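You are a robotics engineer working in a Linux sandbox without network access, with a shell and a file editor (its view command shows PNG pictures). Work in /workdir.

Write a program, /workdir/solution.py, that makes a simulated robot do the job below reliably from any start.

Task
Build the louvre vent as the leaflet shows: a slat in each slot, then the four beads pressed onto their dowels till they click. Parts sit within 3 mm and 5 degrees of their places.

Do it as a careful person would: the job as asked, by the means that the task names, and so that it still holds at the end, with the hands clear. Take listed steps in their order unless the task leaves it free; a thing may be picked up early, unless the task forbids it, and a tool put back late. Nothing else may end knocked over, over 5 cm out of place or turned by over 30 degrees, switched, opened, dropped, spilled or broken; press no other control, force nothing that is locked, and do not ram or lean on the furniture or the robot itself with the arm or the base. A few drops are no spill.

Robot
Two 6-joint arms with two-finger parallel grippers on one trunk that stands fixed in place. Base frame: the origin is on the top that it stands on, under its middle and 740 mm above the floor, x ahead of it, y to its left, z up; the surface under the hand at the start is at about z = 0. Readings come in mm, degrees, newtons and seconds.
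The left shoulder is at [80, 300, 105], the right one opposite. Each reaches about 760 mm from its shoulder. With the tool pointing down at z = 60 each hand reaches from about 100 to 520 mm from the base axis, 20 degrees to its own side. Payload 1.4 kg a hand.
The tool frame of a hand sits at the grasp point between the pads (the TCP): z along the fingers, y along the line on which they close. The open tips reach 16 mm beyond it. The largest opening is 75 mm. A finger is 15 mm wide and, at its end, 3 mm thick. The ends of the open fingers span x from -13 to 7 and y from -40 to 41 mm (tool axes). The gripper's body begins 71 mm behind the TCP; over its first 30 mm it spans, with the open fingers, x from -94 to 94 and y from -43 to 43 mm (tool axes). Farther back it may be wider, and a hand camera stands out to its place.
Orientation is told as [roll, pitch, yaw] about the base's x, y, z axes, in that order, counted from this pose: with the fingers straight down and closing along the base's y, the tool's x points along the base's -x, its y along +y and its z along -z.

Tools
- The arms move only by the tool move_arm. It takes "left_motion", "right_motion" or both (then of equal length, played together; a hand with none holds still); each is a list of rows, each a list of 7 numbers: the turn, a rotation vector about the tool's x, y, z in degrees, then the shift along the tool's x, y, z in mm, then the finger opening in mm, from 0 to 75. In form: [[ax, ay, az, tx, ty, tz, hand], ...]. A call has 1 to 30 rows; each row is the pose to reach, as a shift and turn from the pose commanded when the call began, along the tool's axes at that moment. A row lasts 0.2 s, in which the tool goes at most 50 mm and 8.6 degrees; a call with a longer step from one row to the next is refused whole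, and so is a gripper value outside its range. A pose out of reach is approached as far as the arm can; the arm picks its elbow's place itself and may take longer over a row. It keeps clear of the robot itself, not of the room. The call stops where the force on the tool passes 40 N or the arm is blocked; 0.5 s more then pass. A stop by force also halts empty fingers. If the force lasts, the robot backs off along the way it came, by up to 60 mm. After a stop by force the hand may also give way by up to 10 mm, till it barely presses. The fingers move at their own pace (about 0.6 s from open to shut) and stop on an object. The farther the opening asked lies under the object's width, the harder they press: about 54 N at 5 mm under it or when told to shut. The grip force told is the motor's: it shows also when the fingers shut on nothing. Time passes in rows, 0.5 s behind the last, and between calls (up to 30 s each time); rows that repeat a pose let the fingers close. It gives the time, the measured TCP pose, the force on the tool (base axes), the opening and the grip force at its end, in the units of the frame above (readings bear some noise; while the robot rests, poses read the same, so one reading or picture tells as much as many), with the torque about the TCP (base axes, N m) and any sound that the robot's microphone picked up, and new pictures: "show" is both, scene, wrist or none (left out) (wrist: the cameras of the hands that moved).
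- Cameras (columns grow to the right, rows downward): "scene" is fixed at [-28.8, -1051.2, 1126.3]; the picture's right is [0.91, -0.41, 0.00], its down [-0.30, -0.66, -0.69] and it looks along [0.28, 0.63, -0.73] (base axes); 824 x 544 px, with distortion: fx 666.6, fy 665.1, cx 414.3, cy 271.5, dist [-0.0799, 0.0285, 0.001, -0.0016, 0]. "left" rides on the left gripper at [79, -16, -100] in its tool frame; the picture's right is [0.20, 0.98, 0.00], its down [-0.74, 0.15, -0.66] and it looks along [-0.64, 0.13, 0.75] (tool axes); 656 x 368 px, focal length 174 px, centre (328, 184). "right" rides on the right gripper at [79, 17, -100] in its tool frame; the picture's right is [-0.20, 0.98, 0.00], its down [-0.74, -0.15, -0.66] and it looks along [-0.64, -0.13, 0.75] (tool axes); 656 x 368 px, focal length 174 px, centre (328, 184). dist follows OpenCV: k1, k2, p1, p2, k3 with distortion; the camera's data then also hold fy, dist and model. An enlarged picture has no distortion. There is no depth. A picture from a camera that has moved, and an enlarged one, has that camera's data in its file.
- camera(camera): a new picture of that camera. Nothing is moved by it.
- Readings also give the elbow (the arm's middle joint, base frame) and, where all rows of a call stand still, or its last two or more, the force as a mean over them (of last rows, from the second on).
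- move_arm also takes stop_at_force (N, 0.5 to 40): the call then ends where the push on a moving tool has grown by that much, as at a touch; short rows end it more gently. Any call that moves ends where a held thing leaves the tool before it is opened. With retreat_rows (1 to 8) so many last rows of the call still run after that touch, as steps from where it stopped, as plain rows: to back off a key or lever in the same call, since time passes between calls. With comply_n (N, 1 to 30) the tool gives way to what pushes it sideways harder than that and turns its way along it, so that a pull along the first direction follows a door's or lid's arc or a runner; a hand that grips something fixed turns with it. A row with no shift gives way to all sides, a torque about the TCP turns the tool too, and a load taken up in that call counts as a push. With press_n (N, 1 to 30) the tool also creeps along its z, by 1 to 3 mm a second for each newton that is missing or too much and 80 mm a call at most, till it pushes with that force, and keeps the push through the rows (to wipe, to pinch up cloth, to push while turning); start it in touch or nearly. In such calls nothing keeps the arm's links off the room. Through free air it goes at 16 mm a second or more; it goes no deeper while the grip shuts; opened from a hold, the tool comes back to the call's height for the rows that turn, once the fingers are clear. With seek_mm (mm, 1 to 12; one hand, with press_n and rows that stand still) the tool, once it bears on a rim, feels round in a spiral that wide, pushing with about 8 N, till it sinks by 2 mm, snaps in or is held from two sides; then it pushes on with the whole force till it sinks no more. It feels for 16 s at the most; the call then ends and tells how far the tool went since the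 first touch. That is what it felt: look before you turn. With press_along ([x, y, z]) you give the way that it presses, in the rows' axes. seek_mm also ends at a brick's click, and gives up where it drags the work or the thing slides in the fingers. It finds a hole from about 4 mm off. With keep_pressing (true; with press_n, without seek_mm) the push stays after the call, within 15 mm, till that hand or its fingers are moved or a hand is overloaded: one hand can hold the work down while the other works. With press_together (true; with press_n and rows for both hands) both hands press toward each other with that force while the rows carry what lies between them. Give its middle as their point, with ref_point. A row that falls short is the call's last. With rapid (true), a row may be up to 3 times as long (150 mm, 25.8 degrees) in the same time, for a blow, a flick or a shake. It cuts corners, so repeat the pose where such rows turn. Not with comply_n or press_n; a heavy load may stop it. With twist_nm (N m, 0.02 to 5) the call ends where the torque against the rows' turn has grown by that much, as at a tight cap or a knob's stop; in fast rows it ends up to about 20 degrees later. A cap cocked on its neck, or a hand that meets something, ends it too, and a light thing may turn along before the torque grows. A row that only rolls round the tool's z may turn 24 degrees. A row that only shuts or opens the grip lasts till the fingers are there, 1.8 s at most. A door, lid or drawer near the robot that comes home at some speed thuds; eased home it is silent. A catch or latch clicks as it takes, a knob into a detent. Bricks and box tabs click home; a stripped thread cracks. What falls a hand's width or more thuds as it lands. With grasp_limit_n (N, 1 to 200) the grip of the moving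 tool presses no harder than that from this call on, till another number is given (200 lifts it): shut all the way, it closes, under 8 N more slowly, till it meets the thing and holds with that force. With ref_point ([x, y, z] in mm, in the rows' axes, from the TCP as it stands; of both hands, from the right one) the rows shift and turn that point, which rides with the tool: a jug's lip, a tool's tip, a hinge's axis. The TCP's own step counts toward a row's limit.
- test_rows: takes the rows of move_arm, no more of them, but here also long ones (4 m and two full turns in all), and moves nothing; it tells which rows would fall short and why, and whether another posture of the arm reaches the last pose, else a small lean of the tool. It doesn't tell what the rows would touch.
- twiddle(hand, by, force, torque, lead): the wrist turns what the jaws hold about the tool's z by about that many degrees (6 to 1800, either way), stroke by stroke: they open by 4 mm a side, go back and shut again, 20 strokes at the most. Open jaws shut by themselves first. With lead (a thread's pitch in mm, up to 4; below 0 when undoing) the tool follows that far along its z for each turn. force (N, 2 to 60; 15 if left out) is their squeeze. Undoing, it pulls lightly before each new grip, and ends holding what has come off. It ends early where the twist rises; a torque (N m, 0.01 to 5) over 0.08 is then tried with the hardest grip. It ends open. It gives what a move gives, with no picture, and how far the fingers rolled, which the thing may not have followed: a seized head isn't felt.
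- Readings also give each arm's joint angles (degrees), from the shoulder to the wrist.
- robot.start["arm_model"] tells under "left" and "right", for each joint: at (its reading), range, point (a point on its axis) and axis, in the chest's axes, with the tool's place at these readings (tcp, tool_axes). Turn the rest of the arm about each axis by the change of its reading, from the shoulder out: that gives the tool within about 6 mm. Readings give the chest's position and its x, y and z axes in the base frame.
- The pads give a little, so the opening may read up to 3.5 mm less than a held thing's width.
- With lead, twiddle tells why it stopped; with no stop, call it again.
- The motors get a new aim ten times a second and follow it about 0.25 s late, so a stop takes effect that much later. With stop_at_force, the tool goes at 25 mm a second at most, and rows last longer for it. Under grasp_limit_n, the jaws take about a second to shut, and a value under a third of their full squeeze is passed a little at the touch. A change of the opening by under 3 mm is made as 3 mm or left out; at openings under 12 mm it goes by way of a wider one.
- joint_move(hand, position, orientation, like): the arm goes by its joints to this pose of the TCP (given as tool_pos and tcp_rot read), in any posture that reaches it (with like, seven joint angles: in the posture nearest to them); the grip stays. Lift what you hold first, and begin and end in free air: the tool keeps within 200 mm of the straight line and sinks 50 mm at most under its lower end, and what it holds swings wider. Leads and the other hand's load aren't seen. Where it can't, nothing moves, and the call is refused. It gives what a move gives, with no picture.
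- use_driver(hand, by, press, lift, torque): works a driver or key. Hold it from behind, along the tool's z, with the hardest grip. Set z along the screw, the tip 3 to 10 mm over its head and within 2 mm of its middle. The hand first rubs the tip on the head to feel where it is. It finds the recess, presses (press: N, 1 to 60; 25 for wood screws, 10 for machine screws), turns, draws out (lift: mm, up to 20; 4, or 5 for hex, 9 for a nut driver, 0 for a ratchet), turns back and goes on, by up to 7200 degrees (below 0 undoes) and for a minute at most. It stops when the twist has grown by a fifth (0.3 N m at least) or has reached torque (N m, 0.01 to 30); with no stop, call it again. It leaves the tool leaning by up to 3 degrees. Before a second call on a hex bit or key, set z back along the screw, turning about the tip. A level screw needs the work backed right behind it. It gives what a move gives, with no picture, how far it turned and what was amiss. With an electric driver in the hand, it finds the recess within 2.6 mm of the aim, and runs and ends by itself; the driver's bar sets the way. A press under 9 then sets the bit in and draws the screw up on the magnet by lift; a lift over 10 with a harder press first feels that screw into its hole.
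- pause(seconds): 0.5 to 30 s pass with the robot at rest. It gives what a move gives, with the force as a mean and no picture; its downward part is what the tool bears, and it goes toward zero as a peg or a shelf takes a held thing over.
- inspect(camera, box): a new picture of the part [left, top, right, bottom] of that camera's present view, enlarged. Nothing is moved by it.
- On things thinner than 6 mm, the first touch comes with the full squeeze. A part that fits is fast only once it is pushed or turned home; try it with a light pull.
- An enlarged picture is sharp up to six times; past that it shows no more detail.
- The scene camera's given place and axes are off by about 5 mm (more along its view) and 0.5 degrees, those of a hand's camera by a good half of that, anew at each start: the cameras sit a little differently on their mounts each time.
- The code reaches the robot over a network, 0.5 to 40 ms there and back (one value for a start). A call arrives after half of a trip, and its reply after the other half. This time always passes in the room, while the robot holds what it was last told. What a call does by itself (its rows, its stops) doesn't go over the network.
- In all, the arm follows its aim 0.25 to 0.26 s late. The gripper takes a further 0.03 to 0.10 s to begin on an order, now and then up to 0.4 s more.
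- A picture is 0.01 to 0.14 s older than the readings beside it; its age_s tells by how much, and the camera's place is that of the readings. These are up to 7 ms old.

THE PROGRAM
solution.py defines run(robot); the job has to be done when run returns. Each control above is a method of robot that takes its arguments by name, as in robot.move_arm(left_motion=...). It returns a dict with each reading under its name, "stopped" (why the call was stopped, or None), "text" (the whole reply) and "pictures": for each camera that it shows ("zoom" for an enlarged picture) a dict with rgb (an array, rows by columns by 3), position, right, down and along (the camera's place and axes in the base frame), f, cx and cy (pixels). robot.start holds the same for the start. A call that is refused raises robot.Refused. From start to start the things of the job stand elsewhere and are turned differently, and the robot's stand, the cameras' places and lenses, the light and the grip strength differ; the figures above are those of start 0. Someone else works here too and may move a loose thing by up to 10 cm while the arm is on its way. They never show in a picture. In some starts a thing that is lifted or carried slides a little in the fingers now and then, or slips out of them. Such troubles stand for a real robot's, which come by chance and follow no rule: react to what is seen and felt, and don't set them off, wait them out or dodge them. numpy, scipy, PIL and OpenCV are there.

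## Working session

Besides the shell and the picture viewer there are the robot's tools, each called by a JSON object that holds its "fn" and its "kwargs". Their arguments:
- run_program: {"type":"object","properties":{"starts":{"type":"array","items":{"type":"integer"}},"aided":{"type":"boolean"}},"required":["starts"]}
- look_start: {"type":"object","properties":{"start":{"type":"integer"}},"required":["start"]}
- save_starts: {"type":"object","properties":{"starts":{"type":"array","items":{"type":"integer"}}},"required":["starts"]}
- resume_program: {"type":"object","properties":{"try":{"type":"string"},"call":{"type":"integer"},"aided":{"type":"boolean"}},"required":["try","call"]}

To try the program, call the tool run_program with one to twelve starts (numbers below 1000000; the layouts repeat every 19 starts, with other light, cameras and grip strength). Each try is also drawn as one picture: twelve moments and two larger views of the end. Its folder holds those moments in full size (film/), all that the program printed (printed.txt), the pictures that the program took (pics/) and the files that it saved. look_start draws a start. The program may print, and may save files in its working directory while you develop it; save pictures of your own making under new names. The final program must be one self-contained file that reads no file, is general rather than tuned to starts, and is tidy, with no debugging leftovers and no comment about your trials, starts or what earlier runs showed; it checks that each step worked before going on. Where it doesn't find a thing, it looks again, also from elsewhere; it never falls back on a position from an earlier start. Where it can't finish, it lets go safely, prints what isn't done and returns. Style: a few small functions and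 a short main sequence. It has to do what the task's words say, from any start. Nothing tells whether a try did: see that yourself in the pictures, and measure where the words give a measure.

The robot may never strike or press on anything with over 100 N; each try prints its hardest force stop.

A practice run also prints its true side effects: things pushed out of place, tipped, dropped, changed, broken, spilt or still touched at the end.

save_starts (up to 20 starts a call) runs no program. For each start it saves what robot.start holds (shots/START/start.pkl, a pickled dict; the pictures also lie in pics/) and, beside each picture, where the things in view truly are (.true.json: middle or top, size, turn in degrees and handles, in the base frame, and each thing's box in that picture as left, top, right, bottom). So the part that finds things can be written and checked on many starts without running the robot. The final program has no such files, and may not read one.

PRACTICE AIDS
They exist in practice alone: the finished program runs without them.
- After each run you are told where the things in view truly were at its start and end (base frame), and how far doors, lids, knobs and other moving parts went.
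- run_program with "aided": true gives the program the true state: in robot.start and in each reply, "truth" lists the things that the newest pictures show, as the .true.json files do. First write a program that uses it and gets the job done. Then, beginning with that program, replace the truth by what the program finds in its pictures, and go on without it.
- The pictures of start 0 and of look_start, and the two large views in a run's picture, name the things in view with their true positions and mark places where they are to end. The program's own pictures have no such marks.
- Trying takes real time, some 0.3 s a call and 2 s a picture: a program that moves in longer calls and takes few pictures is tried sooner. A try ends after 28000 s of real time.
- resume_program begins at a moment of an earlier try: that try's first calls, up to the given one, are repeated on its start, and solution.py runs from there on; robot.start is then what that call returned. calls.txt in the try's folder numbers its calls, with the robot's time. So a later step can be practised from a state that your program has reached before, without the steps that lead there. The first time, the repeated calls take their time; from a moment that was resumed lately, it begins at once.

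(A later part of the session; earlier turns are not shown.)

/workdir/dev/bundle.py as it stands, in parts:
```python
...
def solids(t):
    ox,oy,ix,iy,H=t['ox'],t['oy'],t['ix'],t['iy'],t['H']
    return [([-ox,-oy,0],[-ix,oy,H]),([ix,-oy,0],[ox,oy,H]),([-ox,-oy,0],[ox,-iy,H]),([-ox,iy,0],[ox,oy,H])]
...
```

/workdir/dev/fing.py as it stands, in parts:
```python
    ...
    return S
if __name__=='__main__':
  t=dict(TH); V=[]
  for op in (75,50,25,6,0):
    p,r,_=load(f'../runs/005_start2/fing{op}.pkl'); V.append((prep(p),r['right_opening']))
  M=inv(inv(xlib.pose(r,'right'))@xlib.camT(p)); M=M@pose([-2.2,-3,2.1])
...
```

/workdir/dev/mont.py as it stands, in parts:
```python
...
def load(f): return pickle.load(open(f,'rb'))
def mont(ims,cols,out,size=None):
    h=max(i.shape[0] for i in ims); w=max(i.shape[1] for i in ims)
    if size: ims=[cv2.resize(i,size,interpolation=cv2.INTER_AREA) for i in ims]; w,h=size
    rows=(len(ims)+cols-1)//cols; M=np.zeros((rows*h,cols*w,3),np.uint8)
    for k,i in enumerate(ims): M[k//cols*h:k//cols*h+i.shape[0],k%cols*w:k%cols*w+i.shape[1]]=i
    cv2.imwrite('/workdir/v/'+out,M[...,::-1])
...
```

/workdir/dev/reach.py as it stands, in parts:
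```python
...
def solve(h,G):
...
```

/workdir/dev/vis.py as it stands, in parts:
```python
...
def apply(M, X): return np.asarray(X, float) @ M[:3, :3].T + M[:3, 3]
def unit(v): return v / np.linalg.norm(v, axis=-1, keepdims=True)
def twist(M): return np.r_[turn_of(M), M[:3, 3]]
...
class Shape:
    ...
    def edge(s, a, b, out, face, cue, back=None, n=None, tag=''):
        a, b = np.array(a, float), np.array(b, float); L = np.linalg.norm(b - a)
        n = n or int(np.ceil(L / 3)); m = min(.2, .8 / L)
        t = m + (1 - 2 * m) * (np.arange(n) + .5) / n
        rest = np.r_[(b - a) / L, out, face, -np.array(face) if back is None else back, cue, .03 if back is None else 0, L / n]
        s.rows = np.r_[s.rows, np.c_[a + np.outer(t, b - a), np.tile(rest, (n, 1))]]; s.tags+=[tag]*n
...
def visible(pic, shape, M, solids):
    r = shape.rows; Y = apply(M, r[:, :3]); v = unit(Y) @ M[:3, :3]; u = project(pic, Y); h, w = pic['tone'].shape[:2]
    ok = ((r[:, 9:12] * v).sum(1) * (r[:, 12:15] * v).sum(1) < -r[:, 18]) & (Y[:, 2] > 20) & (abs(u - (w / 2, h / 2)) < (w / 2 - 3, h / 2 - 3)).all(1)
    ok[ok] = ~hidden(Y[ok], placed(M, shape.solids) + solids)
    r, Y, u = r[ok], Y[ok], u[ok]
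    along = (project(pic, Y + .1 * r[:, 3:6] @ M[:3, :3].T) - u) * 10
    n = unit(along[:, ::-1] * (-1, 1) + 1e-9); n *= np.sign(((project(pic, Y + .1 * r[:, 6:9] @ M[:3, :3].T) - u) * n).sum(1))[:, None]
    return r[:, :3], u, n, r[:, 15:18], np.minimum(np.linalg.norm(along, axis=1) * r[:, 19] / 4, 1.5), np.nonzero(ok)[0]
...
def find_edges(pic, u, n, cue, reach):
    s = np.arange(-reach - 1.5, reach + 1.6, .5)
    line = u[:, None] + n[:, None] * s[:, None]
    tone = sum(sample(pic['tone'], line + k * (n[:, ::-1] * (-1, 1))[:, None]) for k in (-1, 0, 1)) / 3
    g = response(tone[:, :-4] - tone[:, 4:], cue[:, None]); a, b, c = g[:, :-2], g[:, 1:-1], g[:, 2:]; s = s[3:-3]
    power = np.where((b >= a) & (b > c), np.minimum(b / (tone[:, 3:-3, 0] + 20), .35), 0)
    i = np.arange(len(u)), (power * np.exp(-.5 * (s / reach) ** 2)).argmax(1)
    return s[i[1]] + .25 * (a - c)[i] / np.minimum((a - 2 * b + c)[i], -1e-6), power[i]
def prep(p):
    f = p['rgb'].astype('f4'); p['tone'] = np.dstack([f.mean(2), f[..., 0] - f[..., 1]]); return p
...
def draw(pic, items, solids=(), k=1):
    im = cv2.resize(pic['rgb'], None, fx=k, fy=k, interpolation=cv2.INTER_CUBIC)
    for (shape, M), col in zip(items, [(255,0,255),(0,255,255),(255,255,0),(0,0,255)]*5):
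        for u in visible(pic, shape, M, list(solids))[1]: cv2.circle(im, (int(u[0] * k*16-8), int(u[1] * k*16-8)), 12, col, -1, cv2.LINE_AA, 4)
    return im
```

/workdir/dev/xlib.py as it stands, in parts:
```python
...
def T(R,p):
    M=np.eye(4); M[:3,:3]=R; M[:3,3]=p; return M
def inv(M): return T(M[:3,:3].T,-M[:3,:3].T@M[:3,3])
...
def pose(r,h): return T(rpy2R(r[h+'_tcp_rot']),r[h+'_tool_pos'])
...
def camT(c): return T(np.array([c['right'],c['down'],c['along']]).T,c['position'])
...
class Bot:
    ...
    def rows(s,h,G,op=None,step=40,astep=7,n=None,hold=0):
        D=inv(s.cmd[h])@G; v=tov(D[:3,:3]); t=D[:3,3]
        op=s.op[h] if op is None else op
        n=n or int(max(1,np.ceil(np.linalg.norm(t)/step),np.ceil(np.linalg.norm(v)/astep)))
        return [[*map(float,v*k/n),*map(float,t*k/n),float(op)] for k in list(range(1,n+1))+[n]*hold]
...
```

View /workdir/v/b.png

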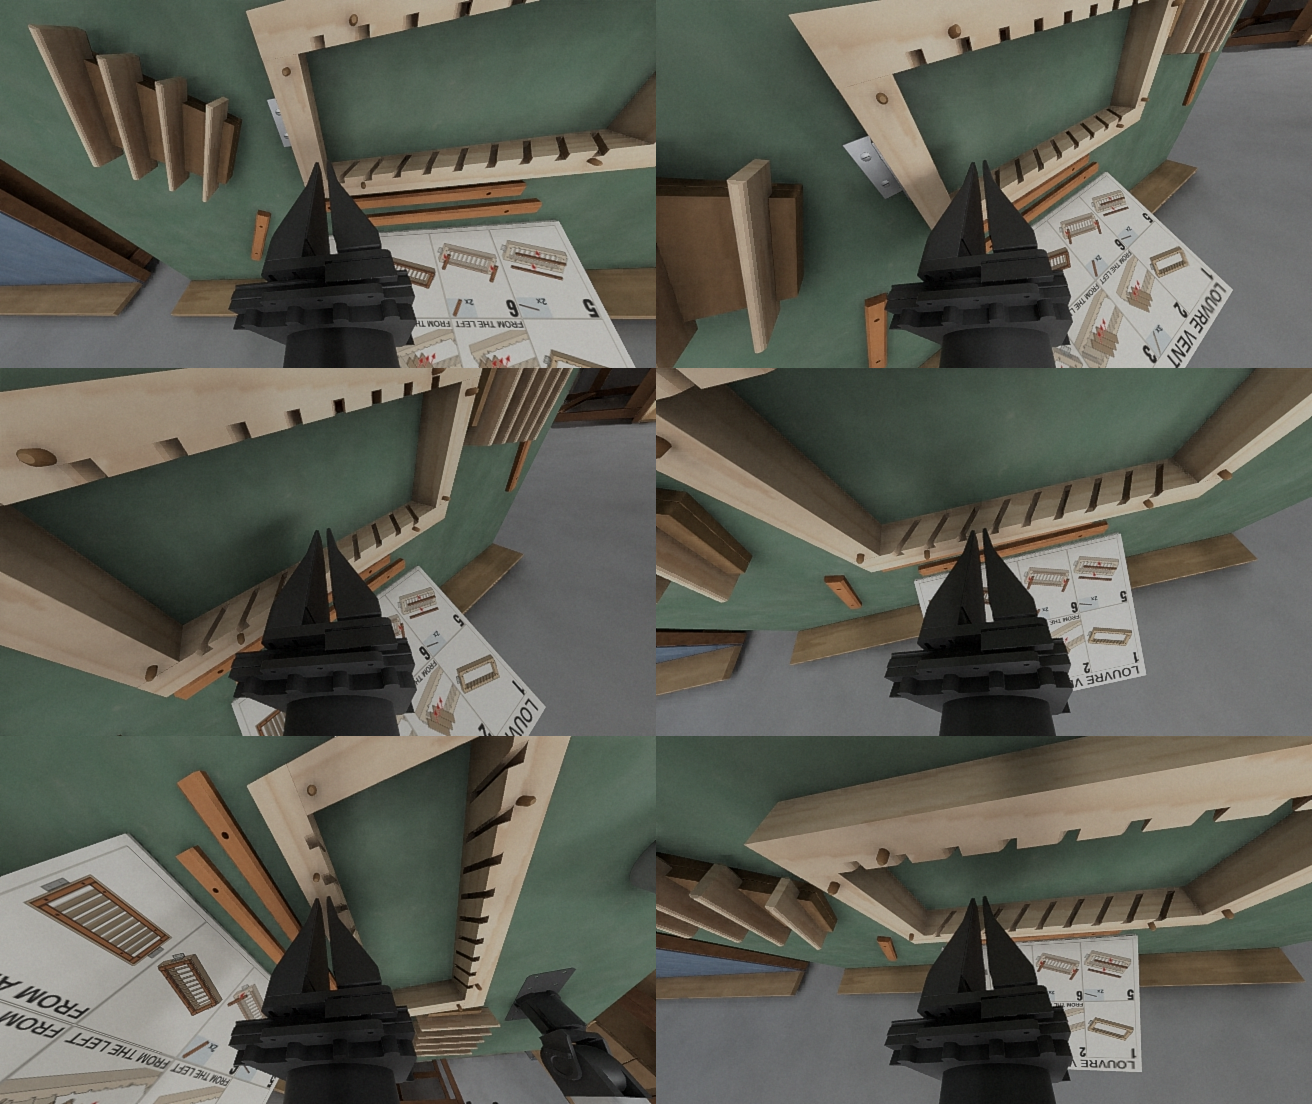

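```bash
cd /workdir/dev; cat > fing2.py <<'E'
import xlib; from mont import *; from vis import *
TH=dict(t0=3.3,t1=6.5,u1=8,u2=23,i0=0,i1=4,xb=-4,xb2=-40,b0=0,b1=2.5,xf2=7)
def fingers(t,op):
    S=Shape()
    for s in(-1,1):
        P=lambda x,y,z:np.array([x,s*(op/2+y),z])
        n=s*EY
        S.edge(P(7,t['t0'],13),P(7,t['t1'],-4),n,EX,DARKER,n=10,tag='o1')
        S.edge(P(7,t['u1'],-12),P(t['xf2'],t['u2'],-44),n,EX,DARKER,n=14,tag='o2')
        S.edge(P(7,t['i0'],13),P(t['xf2'],t['i1'],-44),EX-n,EX,DARKER,-n,n=20,tag='if')
        S.edge(P(t['xb'],t['b0'],13),P(t['xb2'],t['b1'],-20),-EX-n,-n,DARKER,unit(np.array([-1.,0,1])),n=20,tag='ib')
        S.edge(P(7,.7,16),P(7,2,16),EZ,EX,DARKER,n=3,tag='tip')
    return S
if __name__=='__main__':
  t=dict(TH); V=[]
  for op in (75,50,25,6):
    p,r,_=load(f'../runs/005_start2/fing{op}.pkl'); V.append((prep(p),r['right_opening']))
  M0=inv(inv(xlib.pose(r,'right'))@xlib.camT(p)); M=M0@pose([-4,-3.7,.8]); keys=list(t); nk=len(keys); tot=np.zeros(nk+6)
  for R in (8,6,4,3,2,2):
    Js=[];rs=[];ws=[];tg=[]
    for p,op in V:
        S=fingers(t,op); X,u,n,cue,w,idx=visible(p,S,M,[]); off,pw=find_edges(p,u,n,cue,R)
        Y=apply(M,X); m=Y[:,:2]/Y[:,2:]; g=np.c_[n,-(n*m).sum(1)]*p['f']/Y[:,2:]@M[:3,:3]; J=np.zeros((len(X),nk+6))
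        for a,k in enumerate(keys):
            tt=dict(t); tt[k]+=.01; J[:,a]=((fingers(tt,op).rows[idx,:3]-X)/.01*g).sum(1)
        J[:,nk:]=np.c_[np.radians(np.cross(X,g)),g]; Js.append(J); rs.append(off); ws.append(pw>.06); tg+=[S.tags[i] for i in idx]
    J=np.concatenate(Js);r=np.concatenate(rs);w=np.concatenate(ws); x=np.zeros(nk+6); Pr=np.diag(1/np.r_[[3]*(nk-1),.5,.3,.3,.3,5,5,5]**2)*.25
    for k in range(8):
        e=r-J@x; wr=w/(1+(e/(R/3))**2)**2; H=J.T@(J*wr[:,None])+Pr; x=np.linalg.solve(H,J.T@(wr*r)-Pr@tot)
    tot+=x
    for a,k in enumerate(keys): t[k]+=x[a]
    M=M@pose(x[nk+3:],x[nk:nk+3])
  print({k:round(float(v),2) for k,v in t.items()},twist(inv(M)@M0),np.sqrt(np.diag(inv(H)))*.5)
  tg=np.array(tg); print([(g,int((tg==g).sum()),float(np.median(e[(tg==g)&(w>0)]).round(2)),float(np.median(abs(e[(tg==g)&(w>0)])).round(2))) for g in sorted(set(tg.tolist()))])
  ims=[]
  for p,op in V[:4]:
    M1,s,_=fit([p],fingers(t,op),M0,M0,[.3,.3,.3,3,3,3],reaches=(20,14,10,6,4,2)); print(op,s,twist(inv(M1)@M0))
    p['rgb']=(255*(p['rgb']/255.)**.6).astype('u1'); ims.append(draw(p,[(fingers(t,op),M)],k=2)[40:540,250:1050])
  mont(ims,2,'a.png')
E
python3 fing2.py
```

```text
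{'t0': 3.34, 't1': 6.41, 'u1': 8.06, 'u2': 21.38, 'i0': -0.65, 'i1': 2.8, 'xb': -6.28, 'xb2': -37.09, 'b0': -0.41, 'b1': 1.41, 'xf2': 7.15} [-0.25  0.23  0.24  3.43  3.71 -0.83] [0.06 0.07 0.1  0.17 0.08 0.07 0.63 0.59 0.12 0.1  0.25 0.06 0.24 0.06 0.1  0.03 0.2 ]
[('ib', 120, -0.01, 0.18), ('if', 40, 0.02, 0.05), ('o1', 80, 0.0, 0.05), ('o2', 112, 0.0, 0.05), ('tip', 24, 0.01, 0.21)]
74.9 1.0 [-0.25  0.13  0.1   3.44  3.61 -0.93]
49.9 0.9741220856137943 [-0.22  0.07  0.08  3.36  3.62 -0.76]
25.0 0.9884846114150517 [-0.19  0.03  0.12  3.48  3.69 -0.99]
6.0 0.9650983428692337 [-0.16  0.03  0.16  2.76  3.52  0.08]
```

```bash
cd /workdir/dev; cat fric.py; python3 fric.py | cut -c1-150 | head -64
```

```text
from xlib import *; from mont import *
log,bl=load('../runs/006_start2/log.pkl'); st=load('../runs/006_start2/start.pkl'); K=Kin(st,'right')
C=[];M=[]
for G,r in log:
    q=joints(r,'right'); C.append(K.ik(G,q)[0]); M.append(K.ik(pose(r,'right'),q)[0])
C=np.array(C);M=np.array(M)
print('pose-vs-joint reading',np.abs(M-np.array([joints(r,'right') for G,r in log])).max(0))
im=np.full((900,1300,3),255,'u1')
for j in range(6):
    for A,col in((C,(0,0,255)),(M,(255,0,0))):
        pts=np.c_[10+np.arange(len(A))*15,75+150*j-(A[:,j]-np.median(C[:,j]))*45].astype(np.int32)
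        cv2.polylines(im,[pts],False,col,1,cv2.LINE_AA)
        for p in pts: cv2.circle(im,tuple(map(int,p)),2,col,-1)
cv2.imwrite('../v/a.png',im[...,::-1])
print('dev min',(M-C).min(0),'max',(M-C).max(0))
for k,h,G,r in bl:
    if k=='jgo' and h=='right': q=joints(r,h); print(q,K.ik(pose(r,h),q)[0]-K.ik(G,q)[0], np.linalg.norm(K.fk(q)[:3,3]-pose(r,h)[:3,3]).round(1))
pose-vs-joint reading [0.1  0.11 0.14 0.24 0.1  0.12]
dev min [-0.34 -0.36 -0.51 -0.74 -0.92 -0.76] max [0.32 0.55 0.42 0.78 1.   0.9 ]
[37.8 11.4 90.8 78.  89.4 37.5] [-0.45  0.32 -0.4   0.31 -0.54 -0.65] 0.7
[37.8 11.5 90.5 78.  89.5 37.6] [-0.39  0.32 -0.58  0.26 -0.5  -0.59] 0.5
[ 40.3   9.6  93.2  77.5  89.7 -49.1] [-0.07  0.28 -0.19  0.21 -0.26  0.53] 0.1
[ 40.4   9.6  93.   77.5  89.8 -49.2] [ 0.04  0.23 -0.29  0.14 -0.21  0.54] 0.4
[ 37.9  11.1  91.1  77.6  89.7 107.3] [ 0.04 -0.02 -0.06 -0.11 -0.26 -0.56] 0.6
[30.3 12.1 90.3 77.9 89.9 11. ] [-0.05  0.27 -0.05  0.07 -0.06  0.65] 0.4
[28.3 10.1 97.2 73.  89.9 27.8] [ 0.04  0.32 -0.16  0.16 -0.05 -0.46] 0.2
[ 13.1   3.6 118.6  49.2  56.8  16.1] [ 0.04  0.21 -0.07  0.25  0.84  0.37] 0.4
[ 33.6  10.7 112.6  35.8  61.1  38.5] [ 0.16 -0.17  0.32  0.15 -0.34 -0.39] 0.7
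[ 51.7  18.8 102.8  22.5  78.7  50.2] [ 0.16 -0.02 -0.    0.54 -0.32 -0.22] 0.4
[ 43.5   2.8 113.6  38.1  98.7  39.7] [ 0.42  0.32 -0.31 -0.24 -0.35  0.82] 0.3
[ 38.7  26.3  82.4  71.1  90.3 -40.7] [-0.04  0.02 -0.03 -0.25  0.3   0.56] 0.7
[ 58.4  22.4  88.3  69.9  90.1 -31.8] [ 0.26  0.26 -0.04  0.31  0.09  0.06] 0.3
[ 28.8  14.3  92.4  73.5  90.3 -16.8] [ 0.23 -0.1   0.66 -0.46  0.35 -0.37] 0.3
[28.5 43.8 49.6 85.8 90.3  8.2] [ 0.01 -0.05  0.03 -0.85  0.32 -0.29] 0.6
[ 55.5   1.5 115.7  48.6 109.6  52.4] [-0.1   0.02  0.12  0.51 -0.79 -0.42] 0.5
[ 49.5  21.9  88.9  49.4  74.6 -37.3] [-0.1   0.07 -0.12 -0.19  0.48  0.34] 0.3
[ 16.8   3.4 116.8  48.8  57.4  19.7] [-0.08  0.25  0.09  0.13  0.71 -0.62] 0.2
```

View /workdir/v/a.png

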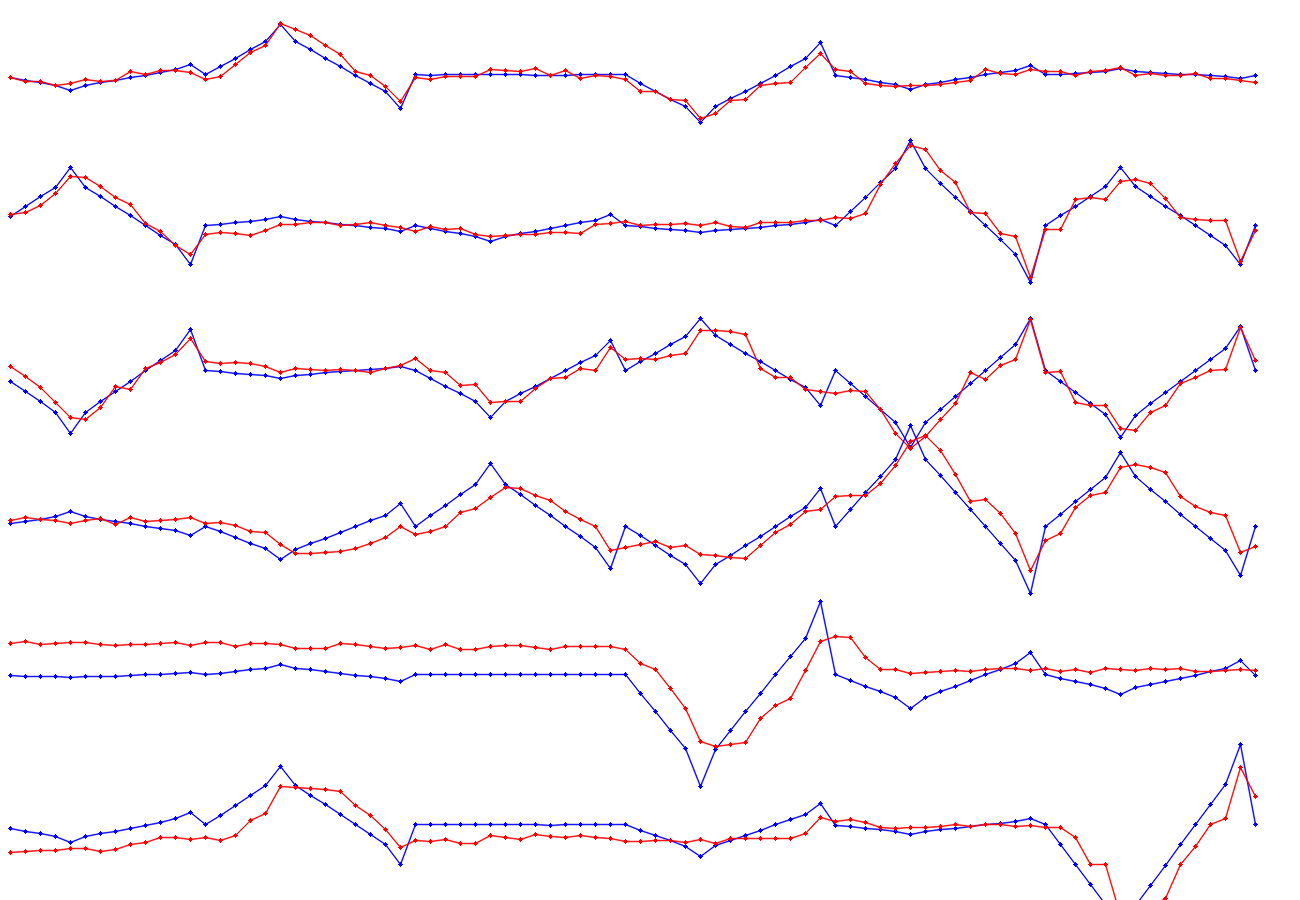

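```bash
cd /workdir/dev; mkdir -p p; cat > p/a_geo.py <<'E'
"""Builds the louvre vent: nine slats into the frame's slots, then four beads onto their dowels.

Lengths are mm and angles degrees. A pose is a 4x4 matrix; a twist is a shift and a rotation vector.
Things are found and followed by fitting models of their edges to the pictures.
"""
import itertools

import cv2
import numpy as np
from scipy.spatial import ConvexHull
from scipy.spatial.transform import Rotation

EX, EY, EZ = np.eye(3)
inv, norm = np.linalg.inv, np.linalg.norm


class Trouble(Exception):
    """A step that did not work out."""


# ---------------------------------------------------------------- geometry

def pose(at=(0, 0, 0), turn=(0, 0, 0)):
    at, w = np.broadcast_arrays(np.asarray(at, float), np.radians(turn))
    angle, K = norm(w, axis=-1)[..., None, None] / np.pi, np.cross(np.eye(3), w[..., None, :])
    M = np.zeros(at.shape[:-1] + (4, 4))
    M[..., :3, :3] = np.eye(3) + np.sinc(angle) * K + np.sinc(angle / 2) ** 2 / 2 * K @ K
    M[..., :3, 3], M[..., 3, 3] = at, 1
    return M


def about(axis, angle):
    return pose(turn=np.multiply.outer(angle, axis))


def along(axis, distance):
    return pose(np.multiply.outer(distance, axis))


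def twist(M):
    turn = Rotation.from_matrix(M[..., :3, :3].reshape(-1, 3, 3)).as_rotvec(degrees=True)
    return np.concatenate([M[..., :3, 3], turn.reshape(M.shape[:-2] + (3,))], -1)


def untwist(x):
    return pose(x[..., :3], x[..., 3:])


def carried(M):
    """The matrix that takes a small twist from the axes M into those that M is given in."""
    R = M[:3, :3]
    return np.block([[R, np.radians(np.cross(M[:3, 3], R.T).T)], [0 * R, R]])


def spread(*sigmas):
    return np.diag(np.square(sigmas, dtype=float))


def turned(M, X):
    return np.asarray(X, float) @ np.swapaxes(M[..., :3, :3], -1, -2)


def apply(M, X):
    return turned(M, X) + (M[..., None, :3, 3] if np.ndim(X) > 1 else M[..., :3, 3])


def unit(v):
    return v / (norm(v, axis=-1, keepdims=True) + 1e-12)


def grid(*axes):
    return np.array(list(itertools.product(*axes)), float)


def solid(points):
    """A convex body as the planes that bound it."""
    return np.unique(ConvexHull(points).equations.round(5), axis=0)


def placed(M, solids):
    back = inv(M)
    return [planes @ back for planes in solids]


def clearance(points, solids):
    """How far each set of points stays from the solids."""
    return np.min([(points @ s[:, :3].T + s[:, 3]).max(-1).min(-1) for s in solids], axis=0)

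E
cat > p/d_kin.py <<'E'

# ---------------------------------------------------------------- arm kinematics

SHOULDER, UPPER_ARM, FOREARM, BEND, WRIST, HAND = (20, 0, 105), 264, 252.2, 13.76, 74, (43.3, 0, 166.6)
LIMITS = np.array([[-140, -88, 2, -88, -88, -118], [140, 118, 175, 88, 88, 118]])
AXES = EZ, EY, EY, EY, EX, EZ
LINKS = pose(SHOULDER), along(EZ, UPPER_ARM), along(turned(about(EY, -BEND), EZ), FOREARM), along(EZ, WRIST), pose(), pose(HAND)


def links(q):
    """The poses of the arm's links over its foot, the last being the tool's."""
    return list(itertools.accumulate((about(a, q[..., j]) @ LINKS[j] for j, a in enumerate(AXES)), np.matmul))


def joints(tool):
    """The joint angles for tool poses over the arm's foot; the elbow is straightened past its limit out of reach."""
    wrist = apply(tool, -np.array(HAND))
    heading = np.arctan2(wrist[..., 1], wrist[..., 0])
    R = about(EZ, -np.degrees(heading)) @ tool
    pitch = np.pi - np.arctan2(R[..., 0, 2], -R[..., 2, 2])
    out = np.hypot(wrist[..., 0], wrist[..., 1]) - SHOULDER[0] - WRIST * np.sin(pitch)
    up = wrist[..., 2] - SHOULDER[2] - WRIST * np.cos(pitch)
    fold = np.arccos(np.clip((out ** 2 + up ** 2 - UPPER_ARM ** 2 - FOREARM ** 2) / (2 * UPPER_ARM * FOREARM), -1, 1))
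    lean = np.arctan2(out, up) - np.arctan2(FOREARM * np.sin(fold), UPPER_ARM + FOREARM * np.cos(fold))
    elbow = np.where(fold > .3, fold + np.radians(BEND), 0)
    return np.degrees(np.stack([heading, lean, elbow, pitch - lean - elbow, -np.arcsin(R[..., 1, 2].clip(-1, 1)),
                                np.arctan2(R[..., 1, 0], R[..., 1, 1])], -1))


def leeway(q):
    return np.minimum(q - LIMITS[0], LIMITS[1] - q).min(-1)


def levers(q):
    """For each joint, the lever on which the hand's weight hangs, in metres."""
    chain = links(q)
    return np.stack([np.cross(turned(M, a), chain[-1][..., :3, 3] / 2 + chain[-2][..., :3, 3] / 2 - before[..., :3, 3])[..., 2]
                     for a, M, before in zip(AXES, chain, [pose()] + chain)], -1) / 1000

E
cat > t1.py <<'E'
import pickle,xlib
exec(open('p/a_geo.py').read()+open('p/d_kin.py').read())
for i in range(0,19,2):
    s=pickle.load(open(f'../shots/{i}/start.pkl','rb'))
    for h,sg in(('left',1),('right',-1)):
        M=inv(pose([60,300*sg,0]))@xlib.pose(s,h); q=joints(M); r=xlib.joints(s,h)
        print(i,h,s['chest position'],s['arm_model'][h]['point'][0],q-np.array([-sg*r[0],*r[1:4],sg*(90-r[4]),-sg*r[5]]),abs(twist(inv(links(q)[-1])@M)).max().round(4))
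log,bl=pickle.load(open('../runs/006_start2/log.pkl','rb'))
for k,h,G,r in bl:
    if k=='jgo' and h=='right':
        sg=-1; q=joints(inv(pose([60,300*sg,0]))@xlib.pose(r,h)); r=xlib.joints(r,h); print(q,q-np.array([-sg*r[0],*r[1:4],sg*(90-r[4]),-sg*r[5]]),levers(q))
M=pose([10,200,30],[20,30,40]); x=np.array([.01,.02,.03,.02,.01,-.03]); print(twist(M@untwist(x)@inv(M))*100,carried(M)@x*100)
E
python3 t1.py
```

```text
0 left [-0.2, -0.1, 105.1] [60.0, 300.0, -40.9] [ 0.06 -0.15  0.14  0.11 -0.   -0.04] 0.0
0 right [-0.2, -0.1, 105.1] [60.0, -300.0, -40.9] [-0.08 -0.08  0.02  0.11  0.02 -0.18] 0.0
2 left [-0.0, -0.1, 105.1] [60.0, 300.0, -40.9] [ 0.02 -0.09  0.03  0.05 -0.01  0.02] 0.0
2 right [-0.0, -0.1, 105.1] [60.0, -300.0, -40.9] [-0.01 -0.25  0.22  0.03  0.   -0.01] 0.0
4 left [-0.0, -0.1, 105.1] [60.0, 300.0, -40.9] [-0.01 -0.2   0.12 -0.03 -0.01 -0.01] 0.0
4 right [-0.0, -0.1, 105.1] [60.0, -300.0, -40.9] [-0.07 -0.19  0.29 -0.09 -0.    0.03] 0.0
6 left [-0.0, -0.1, 104.9] [60.0, 300.0, -40.9] [ 0.02 -0.06  0.04  0.12 -0.    0.02] 0.0
6 right [-0.0, -0.1, 104.9] [60.0, -300.0, -40.9] [ 0.05 -0.18  0.16  0.01  0.01  0.05] 0.0
8 left [0.1, -0.1, 104.9] [60.0, 300.0, -40.9] [ 0.02 -0.13  0.19  0.04 -0.    0.02] 0.0
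8 right [0.1, -0.1, 104.9] [60.0, -300.0, -40.9] [-0.01 -0.1   0.14 -0.04  0.   -0.01] 0.0
10 left [0.1, -0.1, 105.0] [60.0, 300.0, -40.9] [ 0.02 -0.16  0.18  0.07 -0.01 -0.08] 0.0
10 right [0.1, -0.1, 105.0] [60.0, -300.0, -40.9] [-0.02 -0.14  0.03  0.07  0.03 -0.02] 0.0
12 left [-0.1, 0.0, 105.0] [60.0, 300.0, -40.9] [-0.03 -0.21  0.13 -0.02 -0.01 -0.03] 0.0
12 right [-0.1, 0.0, 105.0] [60.0, -300.0, -40.9] [ 0.05 -0.15  0.15 -0.    0.    0.05] 0.0
14 left [0.1, -0.1, 104.9] [60.0, 300.0, -40.9] [ 0.   -0.19  0.2  -0.01 -0.01  0.  ] 0.0
14 right [0.1, -0.1, 104.9] [60.0, -300.0, -40.9] [ 0.03 -0.13  0.21 -0.08  0.    0.03] 0.0
16 left [-0.1, -0.1, 104.9] [60.0, 300.0, -40.9] [ 0.02 -0.24  0.31 -0.08 -0.   -0.08] 0.0
16 right [-0.1, -0.1, 104.9] [60.0, -300.0, -40.9] [ 0.   -0.07  0.02  0.04  0.    0.  ] 0.0
18 left [0.1, -0.1, 105.0] [60.0, 300.0, -40.9] [ 0.   -0.18  0.12 -0.04 -0.    0.  ] 0.0
18 right [0.1, -0.1, 105.0] [60.0, -300.0, -40.9] [-0.06 -0.1  -0.    0.08  0.07 -0.16] 0.0
[37.84 11.37 90.83 78.02 -0.54 37.64] [ 0.04 -0.03  0.03  0.02  0.06  0.14] [ 0.   -0.29 -0.23  0.02 -0.01  0.  ]
[37.9  11.37 90.66 77.97 -0.5  37.7 ] [ 0.1  -0.13  0.16 -0.03  0.    0.1 ] [ 0.   -0.29 -0.23  0.02 -0.01  0.  ]
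[ 40.2    9.52  93.19  77.59  -0.26 -49.2 ] [-0.1  -0.08 -0.01  0.09  0.04 -0.1 ] [ 0.   -0.28 -0.24  0.01  0.02  0.  ]
[ 40.31   9.47  93.09  77.52  -0.21 -49.19] [-0.09 -0.13  0.09  0.02 -0.01  0.01] [ 0.   -0.28 -0.24  0.01  0.02  0.  ]
[ 38.07  11.2   90.97  77.64  -0.26 107.47] [ 0.17  0.1  -0.13  0.04  0.04  0.17] [ 0.   -0.31 -0.26 -0.01 -0.02  0.  ]
[30.37 11.94 90.44 77.92 -0.06 11.07] [ 0.07 -0.16  0.14  0.02  0.04  0.07] [ 0.   -0.28 -0.23  0.02 -0.   -0.  ]
[28.37  9.99 97.25 73.07 -0.05 27.87] [ 0.07 -0.11  0.05  0.07  0.05  0.07] [ 0.   -0.28 -0.23  0.02 -0.01 -0.  ]
[ 13.08   3.38 118.78  49.25 -33.13  16.16] [-0.02 -0.22  0.18  0.05  0.07  0.06] [ 0.   -0.26 -0.24 -0.   -0.05  0.01]
[ 33.69  10.6  112.73  35.82 -28.9   38.58] [ 0.09 -0.1   0.13  0.02 -0.    0.08] [ 0.   -0.32 -0.27 -0.03 -0.05  0.01]
[ 51.74  18.7  102.9   22.62 -11.29  50.21] [ 0.04 -0.1   0.1   0.12  0.01  0.01] [ 0.   -0.4  -0.32 -0.08 -0.03  0.01]
[ 43.61   2.63 113.71  38.11   8.76  39.74] [ 0.11 -0.17  0.11  0.01  0.06  0.04] [ 0.   -0.31 -0.3  -0.05 -0.    0.  ]
[ 38.69  26.21  82.39  71.14   0.3  -40.71] [-0.01 -0.09 -0.01  0.04  0.   -0.01] [ 0.   -0.35 -0.24  0.02  0.01 -0.  ]
[ 58.36  22.18  88.48  69.88   0.09 -31.83] [-0.04 -0.22  0.18 -0.02 -0.01 -0.03] [ 0.   -0.33 -0.23  0.02  0.01  0.  ]
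[ 28.74  14.03  92.65  73.42   0.35 -16.86] [-0.06 -0.27  0.25 -0.08  0.05 -0.06] [ 0.   -0.29 -0.23  0.02  0.01 -0.  ]
[28.51 43.52 50.1  85.52  0.33  8.21] [ 0.01 -0.28  0.5  -0.28  0.03  0.01] [ 0.   -0.41 -0.23  0.02 -0.   -0.  ]
[ 55.57   1.39 115.81  48.71  19.64  52.59] [ 0.07 -0.11  0.11  0.11  0.04  0.19] [ 0.   -0.28 -0.27 -0.03  0.01 -0.  ]
[ 49.42  21.82  88.99  49.42 -15.44 -37.38] [-0.08 -0.08  0.09  0.02 -0.04 -0.08] [ 0.   -0.39 -0.29 -0.04 -0.01 -0.  ]
[ 16.8    3.22 116.91  48.85 -32.58  19.69] [-0.   -0.18  0.11  0.05  0.02 -0.01] [ 0.   -0.26 -0.25 -0.01 -0.05  0.01]
[-9.25  1.72  6.67 -0.91  2.48 -2.65] [-9.25  1.71  6.66 -0.91  2.48 -2.65]
```

```bash
cd /workdir/dev; cat > exp1.py <<'E'
import pickle,time
exec(open('/workdir/dev/p/a_geo.py').read()+open('/workdir/dev/p/d_kin.py').read())
np.set_printoptions(precision=2,suppress=True,linewidth=170)
DOWN=about(EY,180)
class A:
    def __init__(s,robot,side):
        s.robot,s.side=robot,side; s.foot=pose((60,300 if side=='left' else -300,0)); s.read(robot.start); s.cmd=s.q; s.op=20
    def read(s,r):
        M=pose(r[s.side+'_tool_pos'],Rotation.from_euler('xyz',r[s.side+'_tcp_rot'],degrees=True).as_rotvec(degrees=True))@DOWN
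        s.M=M; s.q=joints(inv(s.foot)@M); s.r=r
    def play(s,qs,**kw):
        path=[s.cmd]
        for q in qs:
            a=path[-1]; n=1
            while True:
                Q=np.linspace(a,q,n+1); T=links(Q)[-1]; d=twist(inv(T[:-1])@T[1:])
                if norm(d[:,:3],axis=1).max()<40 and norm(d[:,3:],axis=1).max()<7: break
                n+=1
            path+=list(Q[1:])
        for i in range(1,len(path),30):
            d=twist(inv(links(s.cmd)[-1])@links(np.array(path[i:i+30]))[-1])
            s.read(s.robot.move_arm(**{s.side+'_motion':np.c_[d[:,3:],d[:,:3],np.full(len(d),s.op)].tolist()},**kw)); s.cmd=path[i:i+30][-1]
            if s.r['stopped']: print('STOP',s.r['stopped'])
    def solve(s,G): return joints(inv(s.foot)@G)
B=np.array([.25,.28,.3,.65,.75,.7])
def run(robot):
    a=A(robot,'right'); rng=np.random.default_rng(0); log={}
    for name in 'ABCDE':
      out=[]
      for k in range(8):
        G=pose([290+rng.uniform(-50,50),rng.uniform(-250,-20),120],[35,0,0])@DOWN; q=a.solve(G); row=[]
        a.play([a.solve(along(EZ,30)@G)+rng.normal(0,1,6)]); I=np.zeros(6); s=np.sign(q-a.q)
        for it in range(5):
            e=q-a.q
            if name=='A': a.play([np.where(abs(e)>B*.2,q+B*np.sign(e),q)])
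            if name=='B':
                if it: I+=e*(1 if it==1 else .6)
                a.play([q-1.2*s*B/.3,q-.4*s*B/.3,q+.3*s*B,q+s*B+I])
            if name=='C':
                if it: I+=e*.6
                a.play([q+I+B*amp*(-1)**j for j,amp in enumerate(np.linspace(3,.6,14))]+[q+I])
            if name=='D':
                if it: I+=e*.6
                a.play([q+I+B*amp*(-1)**j for j,amp in enumerate(np.linspace(2,.8,8)) for _ in(0,1)]+[q+I])
            if name=='E':
                a.play([np.where(abs(e)>B*.2,q+B*np.sign(e)*1.5,q),q+B*np.sign(e)*.5*(abs(e)>B*.2)])
            row.append(np.r_[twist(inv(G)@a.M),a.q-q])
        out.append(row)
      out=np.array(out); log[name]=out; print(name); print(np.sqrt((out**2).mean(0)))
    pickle.dump(log,open('log.pkl','wb'))
E
cat > /workdir/solution.py <<'E'
exec(open('/workdir/dev/exp1.py').read())
E
```

```text
(no output)
```

{"fn": "run_program", "kwargs": {"starts": [2], "aided": true}}

```text
start 2: the program ran to its end; ended at 521 s after 240 calls; force stops 0; side effects: none; picture: runs/007_start2/film.png
truly, at the start (base frame, mm): louvre slat middle [256.0, 434.0, 28.0], turned -101.0 degrees; louvre slat middle [248.0, 393.0, 28.0], turned -101.0 degrees; louvre slat middle [240.0, 351.0, 28.0], turned -101.0 degrees; louvre slat middle [232.0, 310.0, 28.0], turned -101.0 degrees; louvre slat middle [224.0, 269.0, 28.0], turned -101.0 degrees; louvre slat middle [302.0, -302.0, 28.0], turned -126.0 degrees; louvre slat middle [278.0, -335.0, 28.0], turned -126.0 degrees; louvre slat middle [253.0, -369.0, 28.0], turned -126.0 degrees; louvre slat middle [228.0, -403.0, 28.0], turned -126.0 degrees; long bead middle [431.0, -56.0, 6.0], turned -90.0 degrees; short bead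 middle [389.0, 539.0, 6.0], turned -72.0 degrees; long bead middle [478.0, -14.0, 6.0], turned -88.0 degrees; short bead middle [515.0, -343.0, 6.0], turned 61.0 degrees; slat holder middle [265.0, -352.0, 11.0], turned -126.0 degrees; slat holder middle [240.0, 351.0, 11.0], turned -101.0 degrees; leaflet middle [618.0, -1.0, 133.0], turned -89.0 degrees
truly, at the end (base frame, mm): louvre slat middle [256.0, 434.0, 28.0], turned -101.0 degrees; louvre slat middle [248.0, 393.0, 28.0], turned -101.0 degrees; louvre slat middle [240.0, 351.0, 28.0], turned -101.0 degrees; louvre slat middle [232.0, 310.0, 28.0], turned -101.0 degrees; louvre slat middle [224.0, 269.0, 28.0], turned -101.0 degrees; louvre slat middle [302.0, -302.0, 28.0], turned -126.0 degrees; louvre slat middle [278.0, -335.0, 28.0], turned -126.0 degrees; louvre slat middle [253.0, -369.0, 28.0], turned -126.0 degrees; louvre slat middle [228.0, -403.0, 28.0], turned -126.0 degrees; long bead middle [431.0, -56.0, 6.0], turned -90.0 degrees; short bead middle [389.0, 539.0, 6.0], turned -72.0 degrees; long bead middle [478.0, -14.0, 6.0], turned -88.0 degrees; short bead middle [515.0, -343.0, 6.0], turned 61.0 degrees; slat holder middle [240.0, 351.0, 11.0], turned -101.0 degrees; slat holder middle [265.0, -352.0, 11.0], turned -126.0 degrees; leaflet middle [618.0, -1.0, 133.0], turned -89.0 degrees
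A
[[3.25 1.88 0.78 0.44 0.7  0.88 0.25 0.3  0.38 0.83 0.2  0.42]
 [1.54 0.83 0.9  0.14 0.25 0.46 0.17 0.21 0.15 0.44 0.17 0.19]
 [1.18 0.84 0.91 0.1  0.21 0.44 0.22 0.26 0.35 0.29 0.08 0.26]
 [0.91 0.69 0.78 0.12 0.25 0.17 0.21 0.19 0.17 0.28 0.1  0.14]
 [0.98 0.7  0.86 0.11 0.16 0.25 0.18 0.18 0.24 0.22 0.1  0.22]]
B
[[0.92 0.89 1.05 0.28 0.17 0.19 0.19 0.25 0.25 0.21 0.23 0.17]
 [0.24 0.76 0.7  0.18 0.18 0.14 0.15 0.17 0.13 0.16 0.21 0.2 ]
 [0.44 0.52 0.57 0.12 0.09 0.11 0.06 0.14 0.24 0.17 0.14 0.14]
 [0.53 0.71 0.63 0.06 0.19 0.18 0.11 0.23 0.25 0.23 0.1  0.18]
 [0.37 0.52 0.59 0.13 0.13 0.13 0.09 0.13 0.25 0.31 0.11 0.14]]
C
[[0.41 0.62 0.42 0.19 0.1  0.18 0.06 0.14 0.13 0.11 0.17 0.18]
 [0.88 0.52 0.39 0.09 0.11 0.11 0.08 0.18 0.24 0.07 0.11 0.1 ]
 [0.61 0.35 0.39 0.05 0.1  0.17 0.07 0.11 0.19 0.14 0.03 0.16]
 [0.9  0.78 0.47 0.07 0.1  0.09 0.08 0.11 0.24 0.11 0.07 0.11]
 [0.74 0.69 0.46 0.11 0.13 0.06 0.05 0.09 0.21 0.14 0.08 0.07]]
D
[[0.81 0.53 0.62 0.17 0.08 0.17 0.09 0.17 0.26 0.18 0.17 0.19]
 [0.73 0.61 0.54 0.09 0.11 0.15 0.1  0.18 0.24 0.13 0.08 0.13]
 [0.74 0.53 0.6  0.05 0.1  0.17 0.13 0.19 0.24 0.17 0.06 0.27]
 [0.69 0.39 0.7  0.1  0.13 0.13 0.13 0.13 0.23 0.17 0.11 0.2 ]
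 [0.78 0.86 0.49 0.11 0.21 0.14 0.06 0.18 0.23 0.2  0.07 0.18]]
E
[[1.71 1.09 1.02 0.3  0.35 0.34 0.23 0.19 0.24 0.26 0.23 0.39]
 [1.14 0.88 0.27 0.12 0.19 0.14 0.17 0.12 0.12 0.22 0.13 0.17]
 [1.3  0.58 0.81 0.13 0.22 0.16 0.15 0.1  0.2  0.2  0.11 0.1 ]
 [0.64 0.63 0.31 0.08 0.19 0.27 0.09 0.1  0.11 0.14 0.06 0.16]
 [0.58 0.77 0.51 0.06 0.15 0.25 0.12 0.11 0.19 0.13 0.07 0.1 ]]
```

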